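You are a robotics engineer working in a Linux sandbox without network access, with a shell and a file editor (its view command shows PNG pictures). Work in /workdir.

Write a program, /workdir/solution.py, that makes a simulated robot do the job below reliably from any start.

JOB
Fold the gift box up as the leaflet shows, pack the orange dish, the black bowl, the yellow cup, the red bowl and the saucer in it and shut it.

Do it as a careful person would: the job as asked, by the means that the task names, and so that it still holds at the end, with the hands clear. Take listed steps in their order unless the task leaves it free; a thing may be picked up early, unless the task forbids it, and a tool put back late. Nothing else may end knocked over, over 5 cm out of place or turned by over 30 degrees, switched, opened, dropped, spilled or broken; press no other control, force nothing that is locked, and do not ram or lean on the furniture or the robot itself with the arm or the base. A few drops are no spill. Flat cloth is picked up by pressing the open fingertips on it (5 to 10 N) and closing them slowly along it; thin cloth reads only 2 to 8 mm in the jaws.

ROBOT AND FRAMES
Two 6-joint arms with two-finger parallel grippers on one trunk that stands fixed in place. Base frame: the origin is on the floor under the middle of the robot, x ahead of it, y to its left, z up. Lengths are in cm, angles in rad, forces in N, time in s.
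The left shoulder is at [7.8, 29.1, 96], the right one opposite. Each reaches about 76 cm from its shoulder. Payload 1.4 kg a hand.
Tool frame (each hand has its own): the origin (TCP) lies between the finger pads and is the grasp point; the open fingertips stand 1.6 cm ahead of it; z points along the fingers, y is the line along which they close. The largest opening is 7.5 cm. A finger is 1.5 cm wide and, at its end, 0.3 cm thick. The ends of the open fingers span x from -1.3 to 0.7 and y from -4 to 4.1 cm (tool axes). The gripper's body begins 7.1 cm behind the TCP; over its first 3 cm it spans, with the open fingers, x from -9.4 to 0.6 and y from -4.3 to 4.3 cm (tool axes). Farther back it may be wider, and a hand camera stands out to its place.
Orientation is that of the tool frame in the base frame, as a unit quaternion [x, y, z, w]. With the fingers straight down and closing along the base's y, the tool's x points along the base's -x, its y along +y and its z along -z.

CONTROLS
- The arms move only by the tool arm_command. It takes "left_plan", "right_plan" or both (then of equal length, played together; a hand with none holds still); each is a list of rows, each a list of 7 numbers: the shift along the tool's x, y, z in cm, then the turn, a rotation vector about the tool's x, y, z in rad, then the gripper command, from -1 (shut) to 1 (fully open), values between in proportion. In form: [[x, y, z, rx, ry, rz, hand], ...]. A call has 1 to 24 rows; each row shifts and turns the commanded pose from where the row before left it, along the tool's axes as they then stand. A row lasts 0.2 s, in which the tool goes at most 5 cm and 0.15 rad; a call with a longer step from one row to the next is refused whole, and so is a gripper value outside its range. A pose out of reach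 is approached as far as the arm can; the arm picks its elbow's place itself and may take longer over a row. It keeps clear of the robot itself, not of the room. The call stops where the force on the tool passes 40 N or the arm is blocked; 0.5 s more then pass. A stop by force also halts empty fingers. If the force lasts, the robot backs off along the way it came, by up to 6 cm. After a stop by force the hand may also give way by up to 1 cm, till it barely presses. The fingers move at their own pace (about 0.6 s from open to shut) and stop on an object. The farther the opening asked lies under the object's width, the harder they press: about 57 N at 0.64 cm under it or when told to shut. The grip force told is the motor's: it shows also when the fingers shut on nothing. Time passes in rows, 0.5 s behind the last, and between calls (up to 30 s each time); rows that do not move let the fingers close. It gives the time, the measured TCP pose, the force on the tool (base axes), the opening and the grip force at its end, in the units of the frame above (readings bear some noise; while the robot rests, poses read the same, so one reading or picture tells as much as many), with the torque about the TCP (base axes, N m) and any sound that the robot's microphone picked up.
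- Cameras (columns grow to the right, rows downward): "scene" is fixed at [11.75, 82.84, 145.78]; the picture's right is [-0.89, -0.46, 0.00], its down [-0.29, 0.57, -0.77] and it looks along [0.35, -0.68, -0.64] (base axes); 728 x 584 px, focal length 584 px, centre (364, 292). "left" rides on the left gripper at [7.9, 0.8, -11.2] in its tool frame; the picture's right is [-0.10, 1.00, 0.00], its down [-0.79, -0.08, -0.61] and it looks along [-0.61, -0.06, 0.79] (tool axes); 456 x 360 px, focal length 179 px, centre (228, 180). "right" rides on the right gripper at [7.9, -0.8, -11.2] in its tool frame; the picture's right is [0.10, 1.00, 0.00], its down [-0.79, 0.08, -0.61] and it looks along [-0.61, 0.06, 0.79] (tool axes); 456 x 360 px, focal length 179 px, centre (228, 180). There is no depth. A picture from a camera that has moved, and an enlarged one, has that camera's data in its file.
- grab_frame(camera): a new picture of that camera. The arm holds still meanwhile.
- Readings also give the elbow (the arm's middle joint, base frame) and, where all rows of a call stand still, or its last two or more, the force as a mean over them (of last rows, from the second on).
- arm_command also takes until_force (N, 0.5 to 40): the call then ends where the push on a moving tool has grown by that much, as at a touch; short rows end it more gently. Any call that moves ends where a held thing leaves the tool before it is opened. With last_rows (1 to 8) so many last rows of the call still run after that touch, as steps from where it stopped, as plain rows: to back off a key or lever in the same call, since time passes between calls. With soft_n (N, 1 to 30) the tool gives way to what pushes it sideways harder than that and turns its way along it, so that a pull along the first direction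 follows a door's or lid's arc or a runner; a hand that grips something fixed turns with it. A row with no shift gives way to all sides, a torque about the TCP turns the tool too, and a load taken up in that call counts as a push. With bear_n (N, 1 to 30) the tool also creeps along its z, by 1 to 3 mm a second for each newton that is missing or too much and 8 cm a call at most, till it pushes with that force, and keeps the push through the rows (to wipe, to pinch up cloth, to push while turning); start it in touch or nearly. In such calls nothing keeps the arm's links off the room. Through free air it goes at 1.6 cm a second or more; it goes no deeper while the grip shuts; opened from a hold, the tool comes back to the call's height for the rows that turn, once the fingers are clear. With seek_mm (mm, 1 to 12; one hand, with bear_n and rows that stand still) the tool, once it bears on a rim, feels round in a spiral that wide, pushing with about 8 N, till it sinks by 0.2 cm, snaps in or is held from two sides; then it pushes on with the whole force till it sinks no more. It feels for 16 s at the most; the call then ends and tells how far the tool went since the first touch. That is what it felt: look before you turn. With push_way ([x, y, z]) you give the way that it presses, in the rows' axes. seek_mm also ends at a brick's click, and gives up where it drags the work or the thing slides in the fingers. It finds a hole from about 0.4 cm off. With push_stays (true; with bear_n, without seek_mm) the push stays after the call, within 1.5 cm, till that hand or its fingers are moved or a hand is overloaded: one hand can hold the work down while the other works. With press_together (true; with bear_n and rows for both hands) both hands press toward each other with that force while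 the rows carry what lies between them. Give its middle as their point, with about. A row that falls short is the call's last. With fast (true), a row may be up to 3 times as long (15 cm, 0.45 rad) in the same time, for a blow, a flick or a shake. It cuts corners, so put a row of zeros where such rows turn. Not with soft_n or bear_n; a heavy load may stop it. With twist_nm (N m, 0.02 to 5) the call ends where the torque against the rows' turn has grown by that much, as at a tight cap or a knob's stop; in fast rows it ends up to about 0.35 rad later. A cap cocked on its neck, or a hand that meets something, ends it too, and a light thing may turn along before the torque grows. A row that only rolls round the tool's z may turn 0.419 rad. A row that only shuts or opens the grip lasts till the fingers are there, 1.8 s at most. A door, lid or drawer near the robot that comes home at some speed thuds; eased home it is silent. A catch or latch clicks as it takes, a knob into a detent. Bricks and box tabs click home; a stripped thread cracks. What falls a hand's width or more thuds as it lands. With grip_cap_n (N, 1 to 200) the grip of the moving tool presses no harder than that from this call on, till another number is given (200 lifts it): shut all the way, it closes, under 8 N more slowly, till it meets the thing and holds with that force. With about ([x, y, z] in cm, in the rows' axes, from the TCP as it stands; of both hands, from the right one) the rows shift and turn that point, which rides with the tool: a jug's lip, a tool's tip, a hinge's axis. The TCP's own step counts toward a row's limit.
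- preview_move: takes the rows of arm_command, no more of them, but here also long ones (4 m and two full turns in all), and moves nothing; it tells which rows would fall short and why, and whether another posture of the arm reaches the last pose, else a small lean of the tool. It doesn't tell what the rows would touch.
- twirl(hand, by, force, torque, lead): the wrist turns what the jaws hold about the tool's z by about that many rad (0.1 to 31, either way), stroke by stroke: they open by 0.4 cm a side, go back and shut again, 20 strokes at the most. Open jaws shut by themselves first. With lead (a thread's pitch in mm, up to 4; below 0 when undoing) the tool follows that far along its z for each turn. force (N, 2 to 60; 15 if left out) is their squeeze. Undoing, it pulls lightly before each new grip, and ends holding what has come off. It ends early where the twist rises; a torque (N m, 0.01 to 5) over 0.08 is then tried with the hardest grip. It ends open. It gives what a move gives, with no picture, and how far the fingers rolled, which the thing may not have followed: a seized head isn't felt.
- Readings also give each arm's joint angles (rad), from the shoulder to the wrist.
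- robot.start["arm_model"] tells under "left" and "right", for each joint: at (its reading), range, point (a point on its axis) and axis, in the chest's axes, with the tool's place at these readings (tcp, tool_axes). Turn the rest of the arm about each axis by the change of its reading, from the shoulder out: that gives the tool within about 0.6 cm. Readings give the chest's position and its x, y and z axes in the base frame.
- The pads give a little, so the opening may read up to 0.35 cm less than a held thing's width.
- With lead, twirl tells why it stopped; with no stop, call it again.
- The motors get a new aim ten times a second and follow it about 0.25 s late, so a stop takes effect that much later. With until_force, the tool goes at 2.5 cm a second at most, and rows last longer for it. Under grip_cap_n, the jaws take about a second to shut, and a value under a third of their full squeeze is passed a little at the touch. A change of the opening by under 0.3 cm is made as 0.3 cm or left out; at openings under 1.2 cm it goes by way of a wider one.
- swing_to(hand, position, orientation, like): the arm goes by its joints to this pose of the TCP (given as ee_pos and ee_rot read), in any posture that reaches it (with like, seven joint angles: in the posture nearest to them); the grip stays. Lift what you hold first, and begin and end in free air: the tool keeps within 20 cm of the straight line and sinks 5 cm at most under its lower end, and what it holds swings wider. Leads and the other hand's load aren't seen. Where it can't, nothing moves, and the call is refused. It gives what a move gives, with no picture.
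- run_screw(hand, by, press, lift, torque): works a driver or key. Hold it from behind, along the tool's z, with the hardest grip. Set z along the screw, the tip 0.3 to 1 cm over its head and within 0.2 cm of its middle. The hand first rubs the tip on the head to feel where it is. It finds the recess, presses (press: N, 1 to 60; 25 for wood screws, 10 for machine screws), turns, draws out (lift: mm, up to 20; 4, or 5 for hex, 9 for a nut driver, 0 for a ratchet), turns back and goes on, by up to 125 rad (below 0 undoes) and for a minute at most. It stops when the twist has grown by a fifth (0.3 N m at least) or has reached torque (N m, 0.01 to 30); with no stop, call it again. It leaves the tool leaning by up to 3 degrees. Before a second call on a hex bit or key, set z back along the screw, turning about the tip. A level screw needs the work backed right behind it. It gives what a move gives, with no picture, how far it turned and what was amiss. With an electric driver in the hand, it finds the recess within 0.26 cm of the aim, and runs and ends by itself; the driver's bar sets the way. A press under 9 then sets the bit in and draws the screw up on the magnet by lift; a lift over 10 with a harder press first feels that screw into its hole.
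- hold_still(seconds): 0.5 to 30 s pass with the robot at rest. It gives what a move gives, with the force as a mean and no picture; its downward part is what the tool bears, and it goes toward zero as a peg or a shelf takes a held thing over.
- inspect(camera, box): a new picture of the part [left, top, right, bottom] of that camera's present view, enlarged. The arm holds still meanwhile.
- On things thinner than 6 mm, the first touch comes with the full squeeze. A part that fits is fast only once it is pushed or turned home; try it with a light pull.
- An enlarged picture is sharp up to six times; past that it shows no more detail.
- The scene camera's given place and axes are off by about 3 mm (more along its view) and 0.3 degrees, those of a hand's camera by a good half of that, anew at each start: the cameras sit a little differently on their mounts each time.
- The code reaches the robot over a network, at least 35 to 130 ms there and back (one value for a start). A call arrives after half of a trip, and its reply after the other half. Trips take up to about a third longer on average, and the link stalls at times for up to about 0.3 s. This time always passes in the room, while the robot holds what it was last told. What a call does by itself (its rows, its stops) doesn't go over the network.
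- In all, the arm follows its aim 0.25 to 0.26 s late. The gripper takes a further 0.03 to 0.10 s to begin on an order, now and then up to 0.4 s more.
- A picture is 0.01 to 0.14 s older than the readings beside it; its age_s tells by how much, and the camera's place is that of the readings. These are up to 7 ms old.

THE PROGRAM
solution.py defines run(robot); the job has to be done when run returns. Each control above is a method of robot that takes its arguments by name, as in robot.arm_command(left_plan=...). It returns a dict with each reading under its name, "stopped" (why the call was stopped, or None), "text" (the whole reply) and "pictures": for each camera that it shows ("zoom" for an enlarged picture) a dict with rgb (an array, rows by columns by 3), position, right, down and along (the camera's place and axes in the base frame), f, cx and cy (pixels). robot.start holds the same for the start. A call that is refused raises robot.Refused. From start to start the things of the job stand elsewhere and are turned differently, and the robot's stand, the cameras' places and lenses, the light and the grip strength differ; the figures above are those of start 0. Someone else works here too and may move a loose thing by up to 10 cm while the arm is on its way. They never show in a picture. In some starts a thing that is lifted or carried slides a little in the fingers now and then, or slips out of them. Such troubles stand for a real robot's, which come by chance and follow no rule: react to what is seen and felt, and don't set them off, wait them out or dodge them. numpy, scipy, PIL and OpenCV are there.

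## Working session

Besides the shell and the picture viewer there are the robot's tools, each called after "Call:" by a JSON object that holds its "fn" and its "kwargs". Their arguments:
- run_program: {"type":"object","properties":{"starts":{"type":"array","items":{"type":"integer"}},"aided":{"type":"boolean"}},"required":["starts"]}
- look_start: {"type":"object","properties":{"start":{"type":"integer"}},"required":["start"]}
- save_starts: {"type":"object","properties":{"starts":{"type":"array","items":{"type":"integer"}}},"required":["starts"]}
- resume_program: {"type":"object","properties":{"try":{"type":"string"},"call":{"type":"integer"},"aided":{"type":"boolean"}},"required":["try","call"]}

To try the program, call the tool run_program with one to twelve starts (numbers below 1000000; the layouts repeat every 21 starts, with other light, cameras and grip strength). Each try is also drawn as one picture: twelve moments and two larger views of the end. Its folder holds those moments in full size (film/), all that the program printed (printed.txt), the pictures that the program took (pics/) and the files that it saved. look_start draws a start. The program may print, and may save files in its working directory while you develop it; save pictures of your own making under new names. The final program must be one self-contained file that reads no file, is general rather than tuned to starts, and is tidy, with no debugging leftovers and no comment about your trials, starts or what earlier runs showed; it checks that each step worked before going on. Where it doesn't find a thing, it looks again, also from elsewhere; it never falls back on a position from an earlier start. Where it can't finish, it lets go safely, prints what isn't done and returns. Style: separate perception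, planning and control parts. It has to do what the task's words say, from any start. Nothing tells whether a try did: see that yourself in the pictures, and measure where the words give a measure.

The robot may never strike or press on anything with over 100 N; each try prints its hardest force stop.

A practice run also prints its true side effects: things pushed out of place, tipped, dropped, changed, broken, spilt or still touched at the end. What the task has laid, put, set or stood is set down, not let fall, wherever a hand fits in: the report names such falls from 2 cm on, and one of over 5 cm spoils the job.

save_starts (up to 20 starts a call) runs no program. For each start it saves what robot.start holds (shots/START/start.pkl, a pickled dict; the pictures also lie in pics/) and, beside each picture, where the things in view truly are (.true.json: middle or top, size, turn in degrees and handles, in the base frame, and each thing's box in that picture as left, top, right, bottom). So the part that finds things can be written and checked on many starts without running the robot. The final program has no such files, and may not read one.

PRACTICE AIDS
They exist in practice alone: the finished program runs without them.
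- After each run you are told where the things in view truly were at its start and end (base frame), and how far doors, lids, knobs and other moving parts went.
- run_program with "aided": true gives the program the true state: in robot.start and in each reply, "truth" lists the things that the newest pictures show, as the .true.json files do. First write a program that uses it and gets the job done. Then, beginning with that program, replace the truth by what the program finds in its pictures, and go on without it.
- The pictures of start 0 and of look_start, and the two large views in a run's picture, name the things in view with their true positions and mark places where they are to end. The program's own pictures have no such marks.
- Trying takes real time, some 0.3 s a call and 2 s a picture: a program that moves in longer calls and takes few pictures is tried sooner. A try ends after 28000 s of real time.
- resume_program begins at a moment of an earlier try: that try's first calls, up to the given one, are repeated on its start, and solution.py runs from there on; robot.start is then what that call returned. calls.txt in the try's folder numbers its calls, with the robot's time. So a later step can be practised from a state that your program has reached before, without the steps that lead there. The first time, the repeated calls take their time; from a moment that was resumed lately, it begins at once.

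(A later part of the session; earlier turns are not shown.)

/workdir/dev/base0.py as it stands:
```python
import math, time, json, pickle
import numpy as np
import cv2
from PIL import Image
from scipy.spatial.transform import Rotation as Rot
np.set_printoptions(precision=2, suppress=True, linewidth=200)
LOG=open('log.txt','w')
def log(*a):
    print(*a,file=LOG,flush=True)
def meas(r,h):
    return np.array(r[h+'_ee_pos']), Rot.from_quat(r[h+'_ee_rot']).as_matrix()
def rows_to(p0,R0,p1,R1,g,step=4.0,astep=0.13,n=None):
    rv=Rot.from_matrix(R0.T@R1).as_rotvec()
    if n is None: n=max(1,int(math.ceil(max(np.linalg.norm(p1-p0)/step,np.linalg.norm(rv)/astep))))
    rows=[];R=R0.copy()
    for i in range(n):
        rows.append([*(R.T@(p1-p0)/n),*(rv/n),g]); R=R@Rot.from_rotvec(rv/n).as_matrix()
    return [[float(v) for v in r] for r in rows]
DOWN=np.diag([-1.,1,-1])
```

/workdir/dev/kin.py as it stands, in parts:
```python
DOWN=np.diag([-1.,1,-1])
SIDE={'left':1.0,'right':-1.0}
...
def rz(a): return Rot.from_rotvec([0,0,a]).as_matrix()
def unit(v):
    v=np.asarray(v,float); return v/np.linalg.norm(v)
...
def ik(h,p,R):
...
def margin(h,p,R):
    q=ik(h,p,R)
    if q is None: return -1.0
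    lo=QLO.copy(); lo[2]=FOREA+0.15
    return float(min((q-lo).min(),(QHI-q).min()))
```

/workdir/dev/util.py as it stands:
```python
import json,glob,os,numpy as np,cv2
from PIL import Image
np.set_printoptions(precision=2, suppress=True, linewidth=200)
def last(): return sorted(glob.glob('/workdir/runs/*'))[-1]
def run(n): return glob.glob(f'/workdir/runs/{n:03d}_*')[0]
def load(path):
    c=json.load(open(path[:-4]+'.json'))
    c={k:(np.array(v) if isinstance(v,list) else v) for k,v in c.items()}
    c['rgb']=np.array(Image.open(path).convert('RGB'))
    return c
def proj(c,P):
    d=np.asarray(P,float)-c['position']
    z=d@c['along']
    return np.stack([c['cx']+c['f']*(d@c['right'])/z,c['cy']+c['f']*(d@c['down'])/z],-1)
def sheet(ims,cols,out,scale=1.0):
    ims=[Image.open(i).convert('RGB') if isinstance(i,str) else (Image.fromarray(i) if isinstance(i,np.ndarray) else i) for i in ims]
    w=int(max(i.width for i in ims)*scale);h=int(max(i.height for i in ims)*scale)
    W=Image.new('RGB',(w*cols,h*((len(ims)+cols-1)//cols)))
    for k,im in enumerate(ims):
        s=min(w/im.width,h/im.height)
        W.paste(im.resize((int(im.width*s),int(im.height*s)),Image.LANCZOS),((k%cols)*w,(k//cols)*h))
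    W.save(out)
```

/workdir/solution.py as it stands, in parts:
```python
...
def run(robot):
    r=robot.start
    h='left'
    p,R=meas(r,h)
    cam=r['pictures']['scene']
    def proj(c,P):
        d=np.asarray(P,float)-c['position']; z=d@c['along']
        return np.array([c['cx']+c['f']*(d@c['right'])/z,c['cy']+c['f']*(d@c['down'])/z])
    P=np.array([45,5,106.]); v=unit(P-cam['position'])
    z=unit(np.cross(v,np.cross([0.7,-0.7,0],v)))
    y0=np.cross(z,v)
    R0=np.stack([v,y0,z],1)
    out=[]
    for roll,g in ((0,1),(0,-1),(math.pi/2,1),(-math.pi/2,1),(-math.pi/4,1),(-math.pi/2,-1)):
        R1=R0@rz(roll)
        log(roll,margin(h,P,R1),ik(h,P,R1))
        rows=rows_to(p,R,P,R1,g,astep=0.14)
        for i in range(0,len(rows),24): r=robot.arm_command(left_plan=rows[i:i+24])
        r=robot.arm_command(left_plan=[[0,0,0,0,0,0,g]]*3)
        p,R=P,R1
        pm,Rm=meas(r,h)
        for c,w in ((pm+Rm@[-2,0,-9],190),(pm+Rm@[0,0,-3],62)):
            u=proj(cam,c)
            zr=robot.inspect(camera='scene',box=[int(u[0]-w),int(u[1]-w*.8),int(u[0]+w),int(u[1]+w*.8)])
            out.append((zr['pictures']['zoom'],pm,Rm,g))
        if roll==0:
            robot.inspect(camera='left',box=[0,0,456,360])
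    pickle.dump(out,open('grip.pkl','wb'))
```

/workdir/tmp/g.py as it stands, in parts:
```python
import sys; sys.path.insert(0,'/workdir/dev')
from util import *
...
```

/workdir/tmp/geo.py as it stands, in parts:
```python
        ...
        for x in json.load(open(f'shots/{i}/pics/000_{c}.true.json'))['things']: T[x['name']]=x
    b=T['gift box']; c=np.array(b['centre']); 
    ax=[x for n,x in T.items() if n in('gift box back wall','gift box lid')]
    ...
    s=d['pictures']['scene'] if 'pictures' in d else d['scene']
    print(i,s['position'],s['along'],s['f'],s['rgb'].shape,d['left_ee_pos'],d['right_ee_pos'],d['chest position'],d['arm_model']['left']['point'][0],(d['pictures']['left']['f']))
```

View /workdir/tmp/a.png

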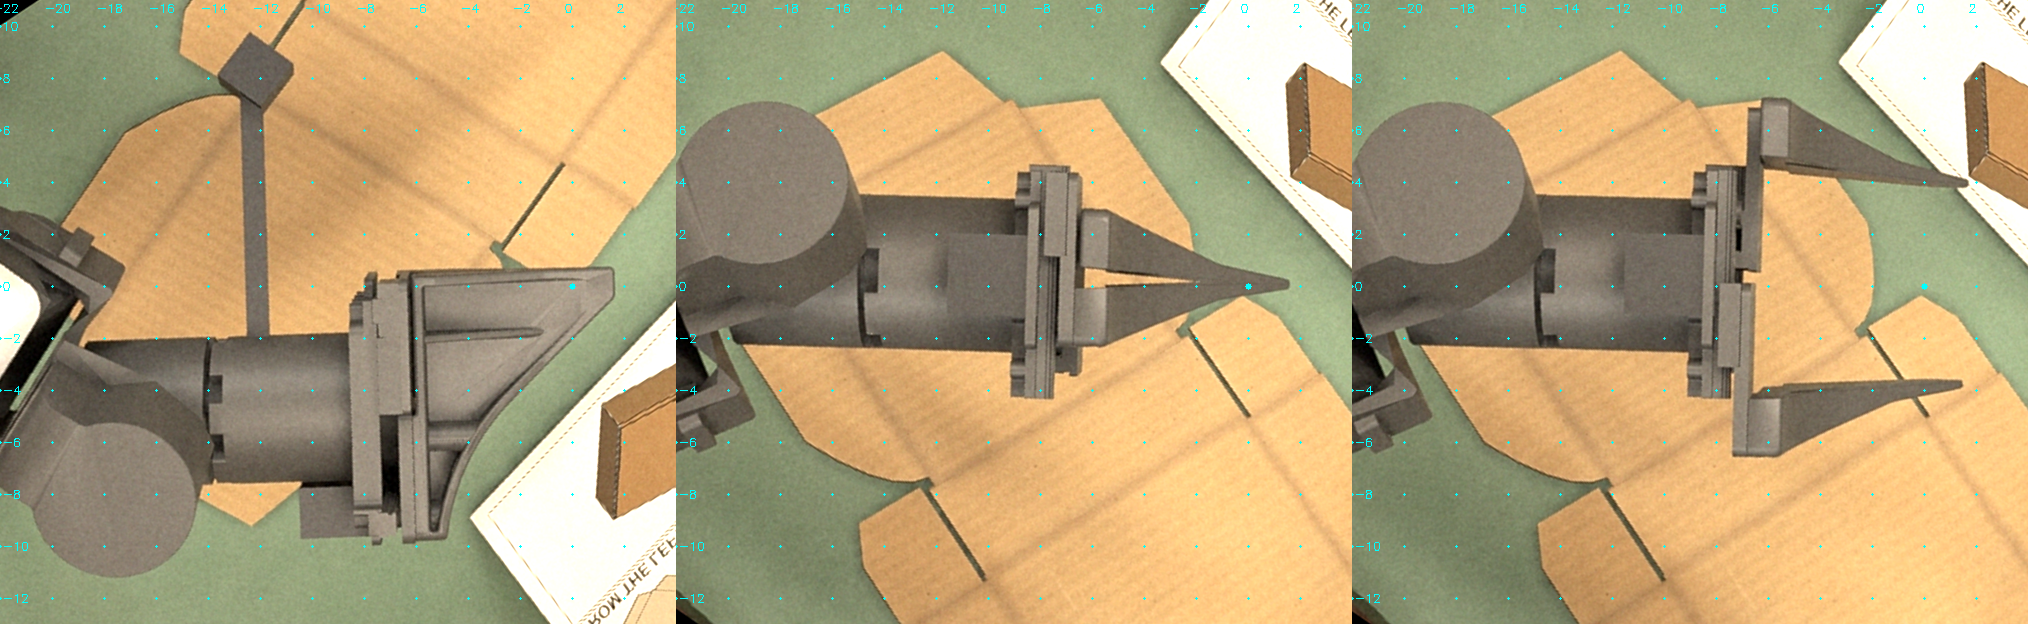

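```bash
cd /workdir; cat > dev/exp.py <<'E'
TIP=np.array([0.15,0,1.6])
def frame(z,x):
    z=unit(z); x=unit(np.asarray(x,float)-np.dot(x,z)*z); return np.stack([x,np.cross(z,x),z],1)
class X:
    def __init__(s,robot,state=None):
        s.r=robot; s.last=robot.start; s.n=0; s.hist=[]; s.pics=[]
        s.cmd={h:(*meas(robot.start,h),1.0) for h in SIDE}
        s.truth={}; s.cam=robot.start.get('pictures',{}).get('scene')
        s.upd(robot.start)
        if state:
            s.n=state['n']; s.cmd={h:(np.array(v[0]),np.array(v[1]),v[2]) for h,v in state['cmd'].items()}
            s.cam={k:(np.array(v) if isinstance(v,list) else v) for k,v in state['cam'].items()}; s.truth={**state['truth'],**s.truth}
        s.setbox()
    def setbox(s):
        b=s.truth['gift box']; s.B0=np.array([*b['centre'][:2],74.0]); s.BR=rz(math.radians(b['yaw']))
    def W(s,p): return s.B0+s.BR@np.asarray(p,float)
    def upd(s,r):
        for t in r.get('truth') or []: s.truth[t['name']]=t
        if 'left_ee_pos' in r: s.last=r
    def call(s,name,**k):
        r=getattr(s.r,name)(**k); s.n+=1; s.upd(r)
        if r.get('stopped'): log('STOP',r['stopped'])
        for l in r['text'].split('\n'):
            if any(w in l for w in('sound','click','hear','short','thud')): log('TXT',l)
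        return r
    def save(s):
        s.hist.append(dict(n=s.n,cmd={h:(v[0].tolist(),v[1].tolist(),v[2]) for h,v in s.cmd.items()},truth=dict(s.truth),cam={k:(v.tolist() if hasattr(v,'tolist') else v) for k,v in s.cam.items() if k!='rgb'},meas={k:v for k,v in s.last.items() if k not in('pictures','text','truth')}))
        json.dump(s.hist,open('hist.json','w'))
    def tool(s,tip,R,off=TIP):
        R=s.BR@R; return s.W(tip)-R@off,R
    def swing(s,h,tip,R,g=None):
        p,R=s.tool(tip,R)
        if margin(h,p,R)<0: log('UNREACH',h,tip,ik(h,p,R))
        s.call('swing_to',hand=h,position=p.tolist(),orientation=Rot.from_matrix(R).as_quat().tolist()); s.cmd[h]=(p,R,s.cmd[h][2]); s.save()
        if g is not None and g!=s.cmd[h][2]: s.go(h,[(tip,s.BR.T@R,g)])
    def rows(s,h,way,step):
        rows=[]; p,R,g=s.cmd[h]
        for w in way:
            p1,R1=s.tool(w[0],w[1],w[3] if len(w)>3 else TIP); g=w[2] if len(w)>2 and w[2] is not None else g
            if margin(h,p1,R1)<0: log('UNREACH',h,w[0],ik(h,p1,R1))
            rows+=rows_to(p,R,p1,R1,g,step=step); p,R=p1,R1
        s.cmd[h]=(p,R,g); return rows
    def go(s,h,way,step=3.0,tag='',**k):
        rows=s.rows(h,way,step)
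        for i in range(0,len(rows),24): s.call('arm_command',**{h+'_plan':rows[i:i+24]},**k)
        s.show(h,tag); s.save()
    def both(s,wl,wr,step=3.0,tag='',**k):
        a=s.rows('left',wl,step); b=s.rows('right',wr,step)
        n=max(len(a),len(b)); a+=[[0]*6+[a[-1][6]]]*(n-len(a)); b+=[[0]*6+[b[-1][6]]]*(n-len(b))
        for i in range(0,n,24): s.call('arm_command',left_plan=a[i:i+24],right_plan=b[i:i+24],**k)
        s.show('left',tag); s.show('right',tag); s.save()
    def tip(s,h):
        p,R=meas(s.last,h); return s.BR.T@(p+R@TIP-s.B0)
    def show(s,h,tag=''):
        p,R,g=s.cmd[h]; c=s.BR.T@(p+R@TIP-s.B0)
        log(f'{s.n} {tag} {h[0]} cmd',c,'tip',s.tip(h),'F',(s.BR.T@s.last[h+'_wrist_force']).round(0),'o',s.last[h+'_opening'])
    def proj(s,c,P):
        d=np.asarray(P,float)-c['position']; z=d@c['along']
        return np.array([c['cx']+c['f']*(d@c['right'])/z,c['cy']+c['f']*(d@c['down'])/z])
    def report(s,r):
        T={t['name']:t for t in r.get('truth') or []}; b=T.get('gift box')
        log('   ',(b['centre'],b['yaw'],b.get('tilt')) if b else None,{n[9:]:t['now'] for n,t in T.items() if 'now' in t and abs(t['now'])>0.5})
    def look(s,at=(0,0,2),w=18):
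        u=s.proj(s.cam,s.W(at)); w=w*s.cam['f']/np.linalg.norm(s.W(at)-s.cam['position'])
        r=s.call('inspect',camera='scene',box=[max(0,int(u[0]-w)),max(0,int(u[1]-w*.8)),min(728,int(u[0]+w)),min(584,int(u[1]+w*.8))])
        s.report(r); s.save(); return r
    def hand(s,h):
        r=s.call('grab_frame',camera=h); s.report(r); s.save(); return r
def lean(d,a,x):
    "fingers down, tips leading toward d by a degrees; tool x toward x"
    a=math.radians(a); return frame(np.array([0,0,-math.cos(a)])+math.sin(a)*unit(d),x)
E
cat > dev/mk.sh <<'E'
#!/bin/bash
# usage: mk.sh body.py [run call]
cd /workdir
cat dev/base0.py dev/kin.py dev/exp.py > solution.py
if [ -n "$2" ]; then python3 - "$2" "$3" >> solution.py <<'P'
import sys,glob,json
h=json.load(open(glob.glob(f'/workdir/runs/{int(sys.argv[1]):03d}_*')[0]+'/hist.json'))
s=[x for x in h if x['n']==int(sys.argv[2])][-1]; s.pop('meas')
print('STATE=',repr(s))
P
else echo "STATE=None" >> solution.py; fi
cat $1 >> solution.py
python3 -m py_compile solution.py
E
chmod +x dev/mk.sh
cat > dev/pics.py <<'E'
import sys; sys.path.insert(0,'/workdir/dev')
from util import *
d=last() if sys.argv[1]=='l' else run(int(sys.argv[1]))
f=[x for x in sorted(glob.glob(d+'/pics/*.png')) if not os.path.basename(x).startswith('000')]
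if len(sys.argv)>3:
    sel=[int(a) for a in sys.argv[3].split(',')]
    f=[x for x in f if int(os.path.basename(x)[:3]) in sel] if len(sel)!=2 else [x for x in f if sel[0]<=int(os.path.basename(x)[:3])<=sel[1]]
ims=[]
for x in f:
    im=np.array(Image.open(x).convert('RGB')); cv2.putText(im,os.path.basename(x)[:-4],(5,25),0,.8,(255,255,0),2); ims.append(im)
cols=int(sys.argv[2]) if len(sys.argv)>2 else 4
sheet(ims,cols,'/workdir/tmp/a.png',min(1.0,1600/cols/max(i.shape[1] for i in ims)))
E
cat > tmp/e1.py <<'E'
def run(robot):
    x=X(robot,STATE)
    Rr=lean([1,0,0],0,[0,-1,0]); Rl=lean([1,0,0],35,[0,1,0])
    x.swing('right',[3,-5,8],Rr,-1)
    x.swing('left',[-15.5,3,8],Rl,-1)
    x.go('right',[([3,-5,2],Rr)])
    for z in (1,0.5,0,-0.5,-1): x.go('right',[([3,-5,z],Rr)])
    x.go('left',[([-15.5,3,2],Rl)])
    for z in (1,0.5,0,-0.5): x.go('left',[([-15.5,3,z],Rl)])
    x.hand('left')
    for u in (-14,-13.5,-13,-12.5,-12): x.go('left',[([u,3,-0.5],Rl)],step=1)
    x.hand('left')
    for a in (5,12,20,30,45,60):
        t=math.radians(a); r=4.0
        x.go('left',[([-8.15-r*math.cos(t),3,r*math.sin(t)],Rl)],step=.5,tag=str(a))
        x.hand('left')
    x.look()
E
dev/mk.sh tmp/e1.py
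```

```text
(no output)
```

Call:
{"fn": "run_program", "kwargs": {"starts": [2], "aided": true}}

```text
start 2: the program crashed; ended at 3 s after 3 calls; force stops 0; side effects: none; picture: runs/008_start2/film.png
truly, at the start (base frame, cm): gift box middle [39.8, -2.5, 74.1], turned -11.0 degrees; orange dish middle [46.9, -36.1, 74.9], turned -170.0 degrees; gift box inside top [39.8, -2.3, 74.3], turned -11.0 degrees; black bowl middle [63.8, -36.8, 75.0], turned 124.0 degrees; yellow cup middle [27.1, -25.5, 75.1], turned 179.0 degrees; red bowl middle [28.5, 29.6, 75.0], turned -149.0 degrees; saucer middle [35.8, 41.3, 74.8], turned -178.0 degrees; gift box left front ear middle [27.2, -11.5, 74.1], turned to -0.0 degrees (shut 90.0, open 0.0); gift box wall top middle [37.1, -16.3, 74.1], turned to -0.0 degrees (shut 90.0, open 0.0); gift box inner wall middle [36.6, -19.1, 74.1], turned to -0.0 degrees (shut 90.0, open 0.0); gift box front wall middle [37.7, -13.5, 74.1], turned to -0.0 degrees (shut 90.0, open 0.0); gift box left back ear middle [31.4, 10.6, 74.1], turned to 0.0 degrees (shut 90.0, open 0.0); gift box left side middle [29.3, -0.4, 74.1], turned to -0.0 degrees (shut 90.0, open 0.0); gift box back wall middle [42.0, 8.6, 74.1], turned to -0.0 degrees (shut 90.0, open 0.0); gift box left lid wing middle [34.6, 21.2, 74.1], turned to 0.0 degrees (shut 90.0, open 0.0); gift box right front ear middle [48.2, -15.5, 74.1], turned to -0.0 degrees (shut 90.0, open 0.0)
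truly, at the end (base frame, cm): gift box middle [39.8, -2.5, 74.1], turned -11.0 degrees; orange dish middle [46.9, -36.1, 74.9], turned -170.0 degrees; gift box inside top [39.8, -2.3, 74.3], turned -11.0 degrees; black bowl middle [63.8, -36.8, 75.0], turned 124.0 degrees; yellow cup middle [27.1, -25.5, 75.1], turned 179.0 degrees; red bowl middle [28.5, 29.6, 75.0], turned -149.0 degrees; saucer middle [35.8, 41.3, 74.8], turned -178.0 degrees; gift box front wall middle [37.7, -13.5, 74.1], turned to -0.0 degrees (shut 90.0, open 0.0); gift box right side middle [50.3, -4.5, 74.1], turned to -0.0 degrees (shut 90.0, open 0.0); gift box wall top middle [37.1, -16.3, 74.1], turned to -0.0 degrees (shut 90.0, open 0.0); gift box right front ear middle [48.2, -15.5, 74.1], turned to -0.0 degrees (shut 90.0, open 0.0); gift box inner wall middle [36.6, -19.1, 74.1], turned to -0.0 degrees (shut 90.0, open 0.0); gift box left side middle [29.3, -0.4, 74.1], turned to -0.0 degrees (shut 90.0, open 0.0); gift box left front ear middle [27.2, -11.5, 74.1], turned to -0.0 degrees (shut 90.0, open 0.0); gift box back wall middle [42.0, 8.6, 74.1], turned to -0.0 degrees (shut 90.0, open 0.0); gift box right back ear middle [52.4, 6.5, 74.1], turned to 0.0 degrees (shut 90.0, open 0.0)
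truly, parts that move: gift box left front ear turns from 90 (shut) to 0 (open) degrees: -0 at the start, -0 to -0 on the way, -0 at the end; gift box wall top turns from 90 (shut) to 0 (open) degrees: -0 at the start, -0 to -0 on the way, -0 at the end; gift box inner wall turns from 90 (shut) to 0 (open) degrees: -0 at the start, -0 to -0 on the way, -0 at the end; gift box front wall turns from 90 (shut) to 0 (open) degrees: -0 at the start, -0 to -0 on the way, -0 at the end; gift box left back ear turns from 90 (shut) to 0 (open) degrees: 0 at the start, 0 to 0 on the way, 0 at the end; gift box left side turns from 90 (shut) to 0 (open) degrees: -0 at the start, -0 to -0 on the way, -0 at the end; gift box back wall turns from 90 (shut) to 0 (open) degrees: -0 at the start, -0 to -0 on the way, -0 at the end; gift box left lid wing turns from 90 (shut) to 0 (open) degrees: 0 at the start, 0 to 0 on the way, 0 at the end
Traceback (most recent call last):
  File "solution.py", line 133, in run
    x.swing('left',[-15.5,3,8],Rl,-1)
    ~~~~~~~^^^^^^^^^^^^^^^^^^^^^^^^^^
  File "solution.py", line 90, in swing
    s.call('swing_to',hand=h,position=p.tolist(),orientation=Rot.from_matrix(R).as_quat().tolist()); s.cmd[h]=(p,R,s.cmd[h][2]); s.save()
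    ~~~~~~^^^^^^^^^^^^^^^^^^^^^^^^^^^^^^^^^^^^^^^^^^^^^^^^^^^^^^^^^^^^^^^^^^^^^^^^^^^^^^^^^^^^^^^^^
  File "solution.py", line 77, in call
    r=getattr(s.r,name)(**k); s.n+=1; s.upd(r)
Refused: it found no way there; nothing moved
```

```bash
cd /workdir; d=$(ls -d runs/* | tail -1); cat $d/log.txt | cut -c1-260; python3 dev/pics.py l 3
```

```text
2  r cmd [ 3. -5.  8.] tip [ 2.96 -5.15  8.31] F [-4. -4.  0.] o 0.0Traceback (most recent call last):
  File "/workdir/dev/pics.py", line 12, in <module>
    sheet(ims,cols,'/workdir/tmp/a.png',min(1.0,1600/cols/max(i.shape[1] for i in ims)))
                                                          ~~~^^^^^^^^^^^^^^^^^^^^^^^^^
ValueError: max() iterable argument is empty
```

View /workdir/tmp/a.png

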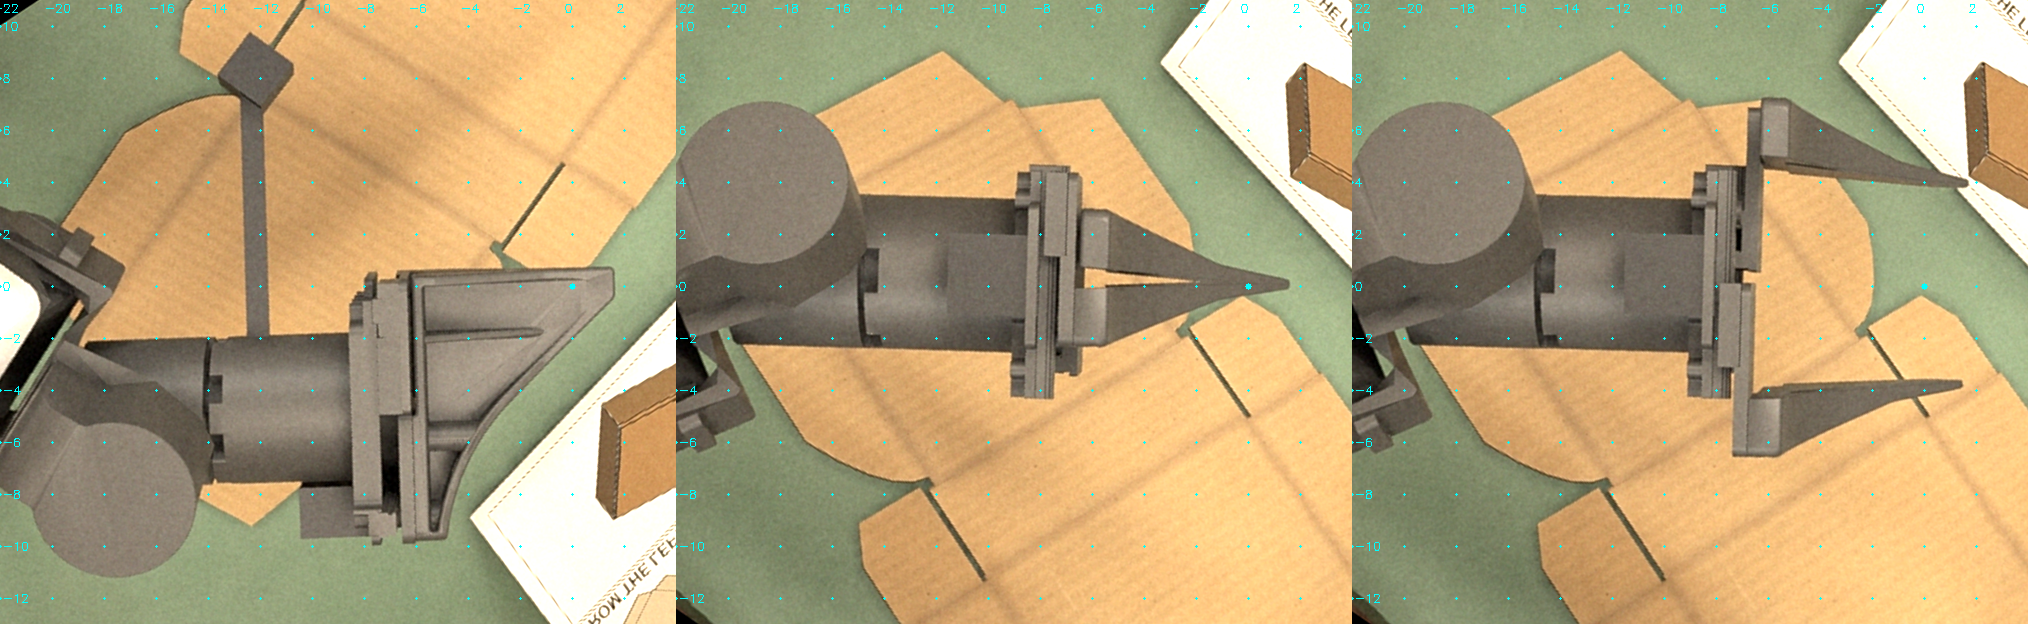

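```bash
cd /workdir; cat > tmp/p.py <<'E'
import sys; sys.path.insert(0,'/workdir/dev')
from util import *
def ray(c,u):
    d=c['along']+(u[0]-c['cx'])/c['f']*c['right']+(u[1]-c['cy'])/c['f']*c['down']; return d/np.linalg.norm(d)
def tri(obs):
    A=np.zeros((3,3));b=np.zeros(3)
    for s,u in obs:
        c=load(f'/workdir/shots/{s}/pics/000_scene.png'); d=ray(c,u); M=np.eye(3)-np.outer(d,d); A+=M; b+=M@c['position']
    return np.linalg.solve(A,b)
print('front left top',tri([(0,(486,488)),(5,(1905-1456,1104-584))]))
print('front left bottom',tri([(0,(481,520)),(5,(1902-1456,1141-584))]))
ims=[]
for s in range(21):
    S=3.2
    ys,xs=np.meshgrid(np.arange(75,-75,-1/S),np.arange(105,0,-1/S))
    P=np.stack([xs,ys,74+0*xs],-1)
    c=load(f'/workdir/shots/{s+21 if s in(2,3,5,12,9,14,18) else s}/pics/000_scene.png')
    uv=proj(c,P).astype(np.float32)-.5
    im=cv2.remap(c['rgb'],uv[...,0],uv[...,1],cv2.INTER_CUBIC)
    for x in (20,30,40,50): cv2.line(im,(0,int((105-x)*S)),(480,int((105-x)*S)),(0,255,255),1)
    cv2.line(im,(240,0),(240,480),(0,255,255),1)
    cv2.putText(im,str(s),(5,25),0,.8,(255,255,0),2)
    ims.append(im)
sheet(ims,5,'/workdir/tmp/a.png',0.83)
E
python3 tmp/p.py
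```

```text
front left top [16.35 43.71 86.02]
front left bottom [16.12 43.23 78.63]
```

View /workdir/tmp/a.png

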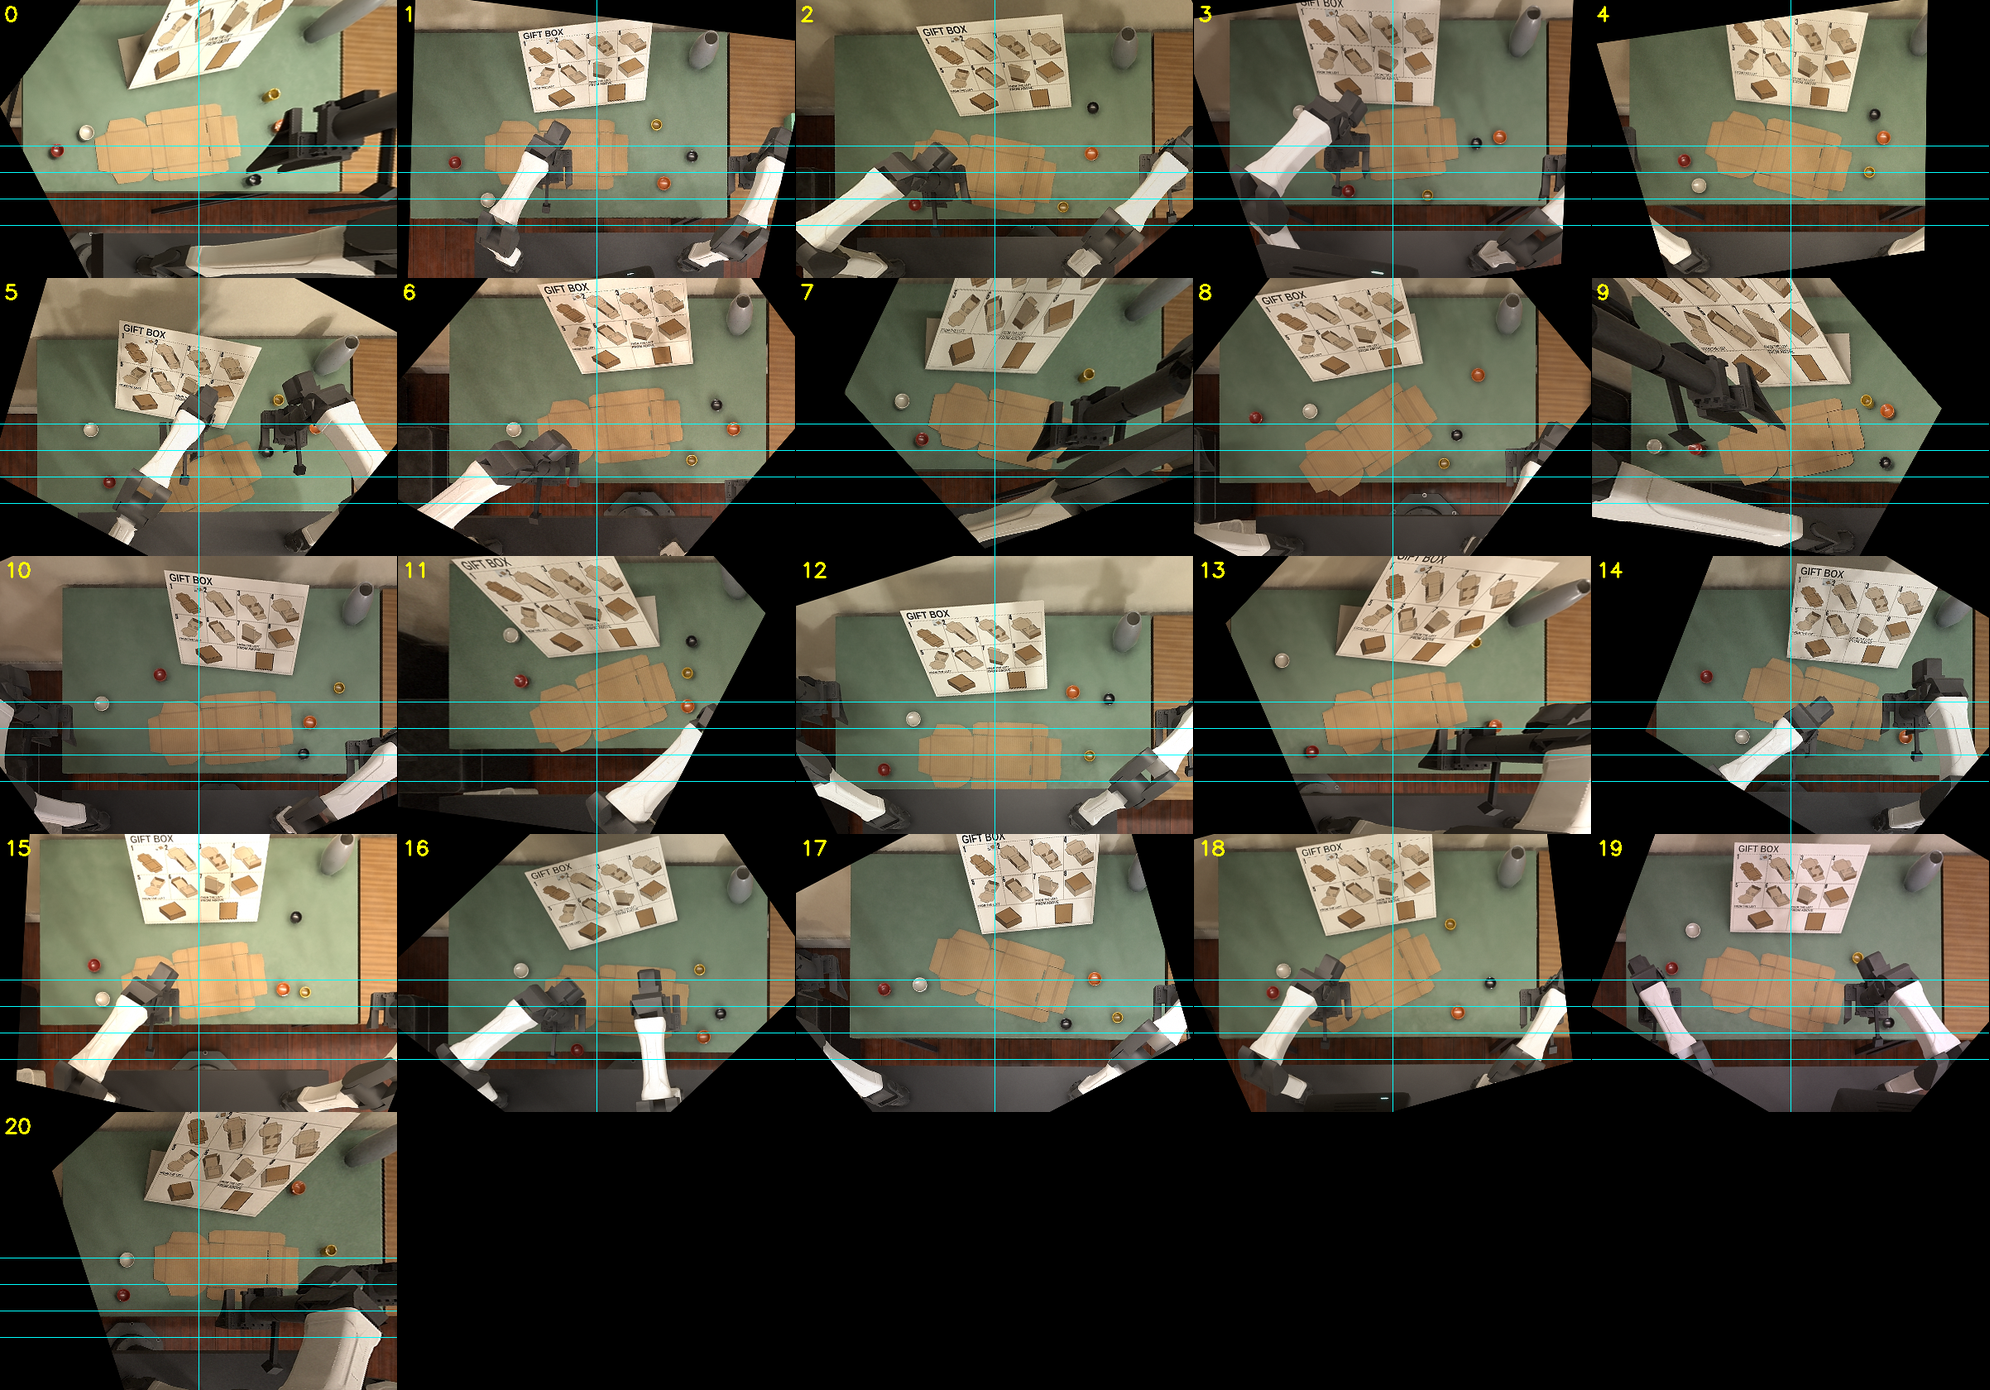

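```bash
cd /workdir; cat >> dev/exp.py <<'E'
def sync(x):
    for h in SIDE:
        p=np.array([30,28*SIDE[h],98.])
        x.call('swing_to',hand=h,position=p.tolist(),orientation=[0,1,0,0]); x.cmd[h]=(p,DOWN.copy(),1.0); x.save()
import traceback
def run(robot):
    try: main(X(robot,STATE))
    except Exception: log(traceback.format_exc()[-700:])
E
cat > tmp/e1.py <<'E'
def main(x):
    sync(x)
    Rr=lean([1,1,0],15,[0,-1,0]); Rl=lean([1,0,0],35,[0,1,0])
    x.both([([-15,3,8],Rl,-1)],[([3,-5,8],Rr,-1)])
    x.go('right',[([3,-5,2],Rr)])
    for z in (1,0.5,0,-0.5,-1): x.go('right',[([3,-5,z],Rr)])
    x.go('left',[([-15,3,2],Rl)])
    for z in (1,0.5,0,-0.5): x.go('left',[([-15,3,z],Rl)])
    x.hand('left')
    for u in (-14,-13.5,-13,-12.5,-12): x.go('left',[([u,3,-0.5],Rl)],step=1)
    x.hand('left')
    for a in (5,12,20,30,45,60):
        t=math.radians(a); r=4.0
        x.go('left',[([-8.15-r*math.cos(t),3,r*math.sin(t)],Rl)],step=.5,tag=str(a))
        x.hand('left')
    x.look()
E
dev/mk.sh tmp/e1.py
cat > dev/v.sh <<'E'
#!/bin/bash
cd /workdir; d=$(ls -d runs/* | tail -1); cut -c1-220 $d/log.txt | tail -${N:-70}; python3 dev/pics.py l ${1:-3} $2
E
chmod +x dev/v.sh
```

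```text
(no output)
```

Call:
{"fn": "run_program", "kwargs": {"starts": [4], "aided": true}}

```text
start 4: the program ran to its end; ended at 27 s after 34 calls; force stops 0; side effects: market is still touched; picture: runs/009_start4/film.png
truly, at the start (base frame, cm): gift box middle [44.7, -2.4, 74.1], turned -14.0 degrees; orange dish middle [52.4, -34.6, 74.9], turned -89.0 degrees; gift box inside top [44.8, -2.3, 74.3], turned -14.0 degrees; black bowl middle [60.9, -31.2, 75.0], turned 56.0 degrees; yellow cup middle [39.5, -29.2, 75.1], turned -43.0 degrees; red bowl middle [43.8, 39.5, 75.0], turned -51.0 degrees; saucer middle [34.6, 34.2, 74.8], turned -95.0 degrees; gift box lid flap middle [52.5, 28.8, 74.1], turned to 0.0 degrees (shut 90.0, open 0.0); gift box left lid wing middle [40.7, 21.5, 74.1], turned to 0.0 degrees (shut 90.0, open 0.0); gift box lid middle [50.0, 18.8, 74.1], turned to 0.0 degrees (shut 90.0, open 0.0); gift box inner wall middle [40.6, -18.9, 74.1], turned to -0.0 degrees (shut 90.0, open 0.0); gift box left back ear middle [37.0, 11.0, 74.1], turned to 0.0 degrees (shut 90.0, open 0.0)
truly, at the end (base frame, cm): gift box middle [45.4, -2.3, 74.1], turned -16.0 degrees; orange dish middle [52.4, -34.6, 74.9], turned -89.0 degrees; gift box inside top [45.5, -2.2, 74.3], turned -16.0 degrees; black bowl middle [60.9, -31.2, 75.0], turned 56.0 degrees; red bowl middle [43.8, 39.5, 75.0], turned -51.0 degrees; saucer middle [34.6, 34.2, 74.8], turned -95.0 degrees; gift box left side middle [35.1, 0.6, 74.1], turned to -0.0 degrees (shut 90.0, open 0.0); gift box front wall middle [42.3, -13.1, 74.2], turned to 0.0 degrees (shut 90.0, open 0.0); gift box left back ear middle [38.2, 11.4, 74.2], turned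 to 0.1 degrees (shut 90.0, open 0.0); gift box wall top middle [41.5, -15.9, 74.2], turned to -0.0 degrees (shut 90.0, open 0.0); gift box right side middle [55.7, -5.3, 74.2], turned to 0.0 degrees (shut 90.0, open 0.0); gift box right front ear middle [52.6, -16.1, 74.2], turned to 0.0 degrees (shut 90.0, open 0.0); gift box inner wall middle [40.7, -18.6, 74.2], turned to -0.0 degrees (shut 90.0, open 0.0); gift box left front ear middle [32.0, -10.2, 74.2], turned to 0.0 degrees (shut 90.0, open 0.0); gift box back wall middle [48.5, 8.5, 74.1], turned to 0.0 degrees (shut 90.0, open 0.0); gift box right back ear middle [58.8, 5.5, 74.2], turned to 0.0 degrees (shut 90.0, open 0.0)
truly, parts that move: gift box lid flap turns from 90 (shut) to 0 (open) degrees: 0 at the start, 0 to 0 on the way, 0 at the end; gift box left lid wing turns from 90 (shut) to 0 (open) degrees: 0 at the start, 0 to 0 on the way, 0 at the end; gift box lid turns from 90 (shut) to 0 (open) degrees: 0 at the start, 0 to 0 on the way, 0 at the end; gift box inner wall turns from 90 (shut) to 0 (open) degrees: -0 at the start, -0 to -0 on the way, -0 at the end; gift box left back ear turns from 90 (shut) to 0 (open) degrees: 0 at the start, 0 to 0.1 on the way, 0.1 at the end; gift box back wall turns from 90 (shut) to 0 (open) degrees: -0 at the start, -0 to -0 on the way, 0 at the end; gift box left side turns from 90 (shut) to 0 (open) degrees: -0 at the start, -0 to -0 on the way, -0 at the end; gift box right lid wing turns from 90 (shut) to 0 (open) degrees: 0 at the start, 0 to 0 on the way, 0 at the end
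```

```bash
/workdir/dev/v.sh
```

```text
3  l cmd [-15.   3.   8.] tip [-14.85   3.     8.27] F [-1.  2.  2.] o 0.0
3  r cmd [ 3. -5.  8.] tip [ 3.1  -5.28  8.24] F [-3. -4.  1.] o 0.0
4  r cmd [ 3. -5.  2.] tip [ 3.32 -4.83  2.67] F [1. 0. 3.] o 0.0
5  r cmd [ 3. -5.  1.] tip [ 3.25 -4.89  1.66] F [ 2. -0.  3.] o 0.0
6  r cmd [ 3.  -5.   0.5] tip [ 3.22 -4.96  1.17] F [-2. -2.  3.] o 0.0
7  r cmd [ 3. -5.  0.] tip [ 3.16 -4.94  0.65] F [-1. -1.  2.] o 0.0
8  r cmd [ 3.  -5.  -0.5] tip [ 3.19 -4.93  0.47] F [ 1. -0.  3.] o 0.0
9  r cmd [ 3. -5. -1.] tip [ 3.24 -4.97  0.45] F [-0. -0.  6.] o 0.0
10  l cmd [-15.   3.   2.] tip [-14.9    2.84   2.48] F [-1.  2.  3.] o 0.0
11  l cmd [-15.   3.   1.] tip [-14.96   2.88   1.29] F [ 0. -0.  2.] o 0.0
12  l cmd [-15.    3.    0.5] tip [-15.     2.92   0.79] F [-2.  1.  6.] o 0.0
13  l cmd [-15.   3.   0.] tip [-14.98   2.98   0.78] F [-3.  1.  7.] o 0.0
14  l cmd [-15.    3.   -0.5] tip [-14.93   3.04   0.74] F [-8.  2. 13.] o 0.0
    ([44.7, -2.4, 74.1], -14.0, 0) {}
16  l cmd [-14.    3.   -0.5] tip [-14.86   3.09   0.72] F [-13.   4.  14.] o 0.0
17  l cmd [-13.5   3.   -0.5] tip [-14.64   3.06   0.76] F [-13.   2.  12.] o 0.0
18  l cmd [-13.    3.   -0.5] tip [-14.41   3.02   0.72] F [-14.   1.  14.] o 0.0
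19  l cmd [-12.5   3.   -0.5] tip [-14.09   2.95   0.73] F [-15.   1.  16.] o 0.0
20  l cmd [-12.    3.   -0.5] tip [-13.79   2.9    0.7 ] F [-17.   1.  17.] o 0.0
    ([44.7, -2.4, 74.1], -14.0, 0) {}
22 5 l cmd [-12.13   3.     0.35] tip [-13.61   2.86   0.77] F [-13.   0.  12.] o 0.0
    ([44.7, -2.4, 74.1], -14.0, 0) {}
24 12 l cmd [-12.06   3.     0.83] tip [-12.93   3.32   0.89] F [-5.  1.  4.] o 0.0
    ([45.1, -2.4, 74.1], -15.0, 0) {}
26 20 l cmd [-11.91   3.     1.37] tip [-12.69   3.45   0.95] F [-4.  1. -0.] o 0.0
    ([45.3, -2.3, 74.2], -16.0, 0) {}
28 30 l cmd [-11.61   3.     2.  ] tip [-12.33   3.47   1.19] F [-0. -1. -4.] o 0.0
    ([45.4, -2.3, 74.1], -16.0, 0) {}
30 45 l cmd [-10.98   3.     2.83] tip [-11.43   3.26   2.15] F [-2.  1. -6.] o 0.0
    ([45.4, -2.3, 74.1], -16.0, 0) {}
32 60 l cmd [-10.15   3.     3.46] tip [-10.5    3.21   2.74] F [ 1. -2. -6.] o 0.0
    ([45.4, -2.3, 74.1], -16.0, 0) {}
    ([45.4, -2.3, 74.1], -16.0, 0) {}
```

View /workdir/tmp/a.png

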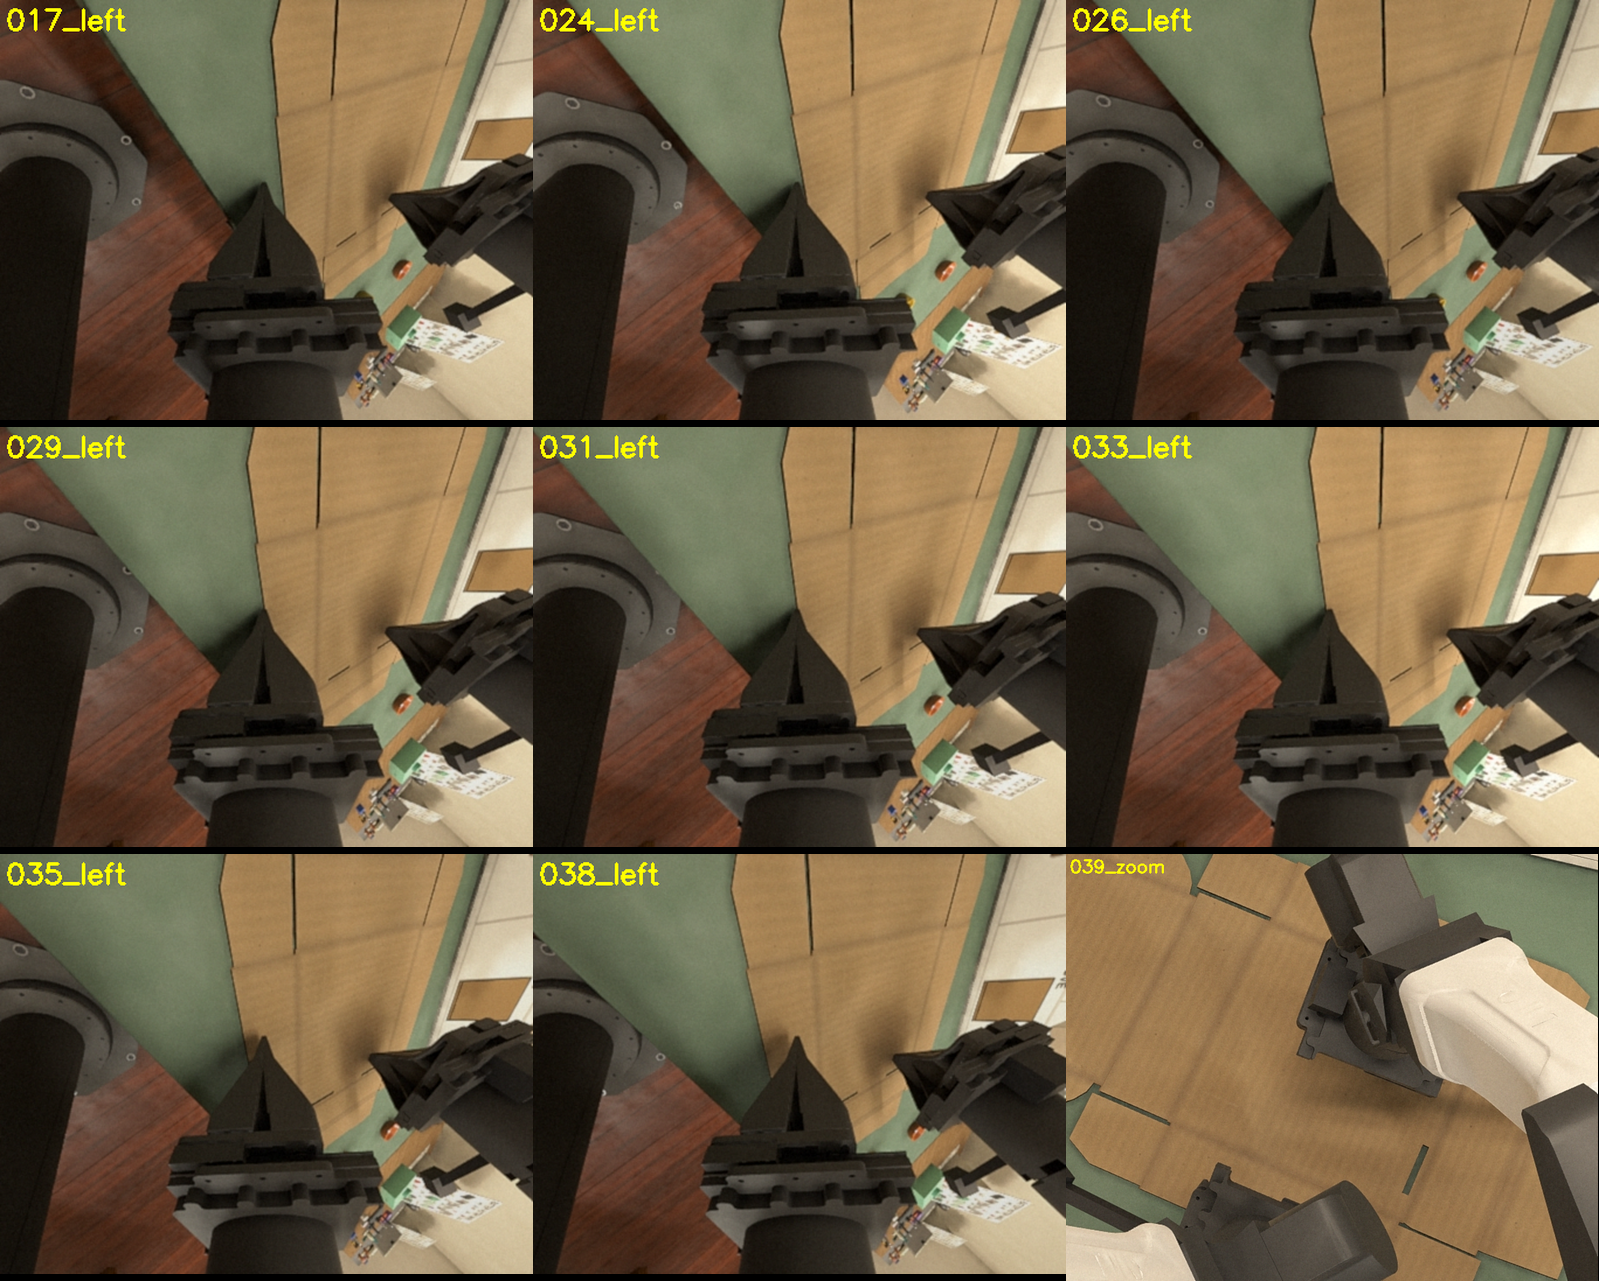

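```bash
cd /workdir; head -5 runs/009*/calls.txt; tail -3 runs/009*/calls.txt; ls runs/009*/pics | tr '\n' ' ' | cut -c1-400
cat > tmp/e1.py <<'E'
def main(x):
    sync(x)
    Rr=lean([0,1,0],15,[0,-1,0]); Rl=lean([1,0,0],35,[0,1,0])
    x.both([([-14.3,0,8],Rl,-1)],[([4,0,8],Rr,0.5)])
    x.both([([-14.3,0,2],Rl,-1)],[([4,0,1],Rr)])
    x.both([([-14.3,0,0.4],Rl,-1)],[([4,0,-3],Rr)],step=1)
    for u in (-13.3,-12.5,-11.8): x.go('left',[([u,0,0.4],Rl)],step=1)
    x.hand('left')
    for u,z in ((-11.6,1),(-11.5,1.5),(-11.3,2),(-11,2.6),(-10.3,3.4),(-9.5,4)):
        x.go('left',[([u,0,z],Rl)],step=.5)
        x.hand('left')
    x.look()
E
dev/mk.sh tmp/e1.py
```

```text
1 1.2 s swing_to
2 2.5 s swing_to
3 6.1 s arm_command
4 7.1 s arm_command
5 8.0 s arm_command
32 26.9 s arm_command
33 27.0 s grab_frame
34 27.1 s inspect
000_left.json 000_left.png 000_right.json 000_right.png 000_scene.json 000_scene.png 017_left.json 017_left.png 024_left.json 024_left.png 026_left.json 026_left.png 029_left.json 029_left.png 031_left.json 031_left.png 033_left.json 033_left.png 035_left.json 035_left.png 038_left.json 038_left.png 039_zoom.json 039_zoom.png 
```

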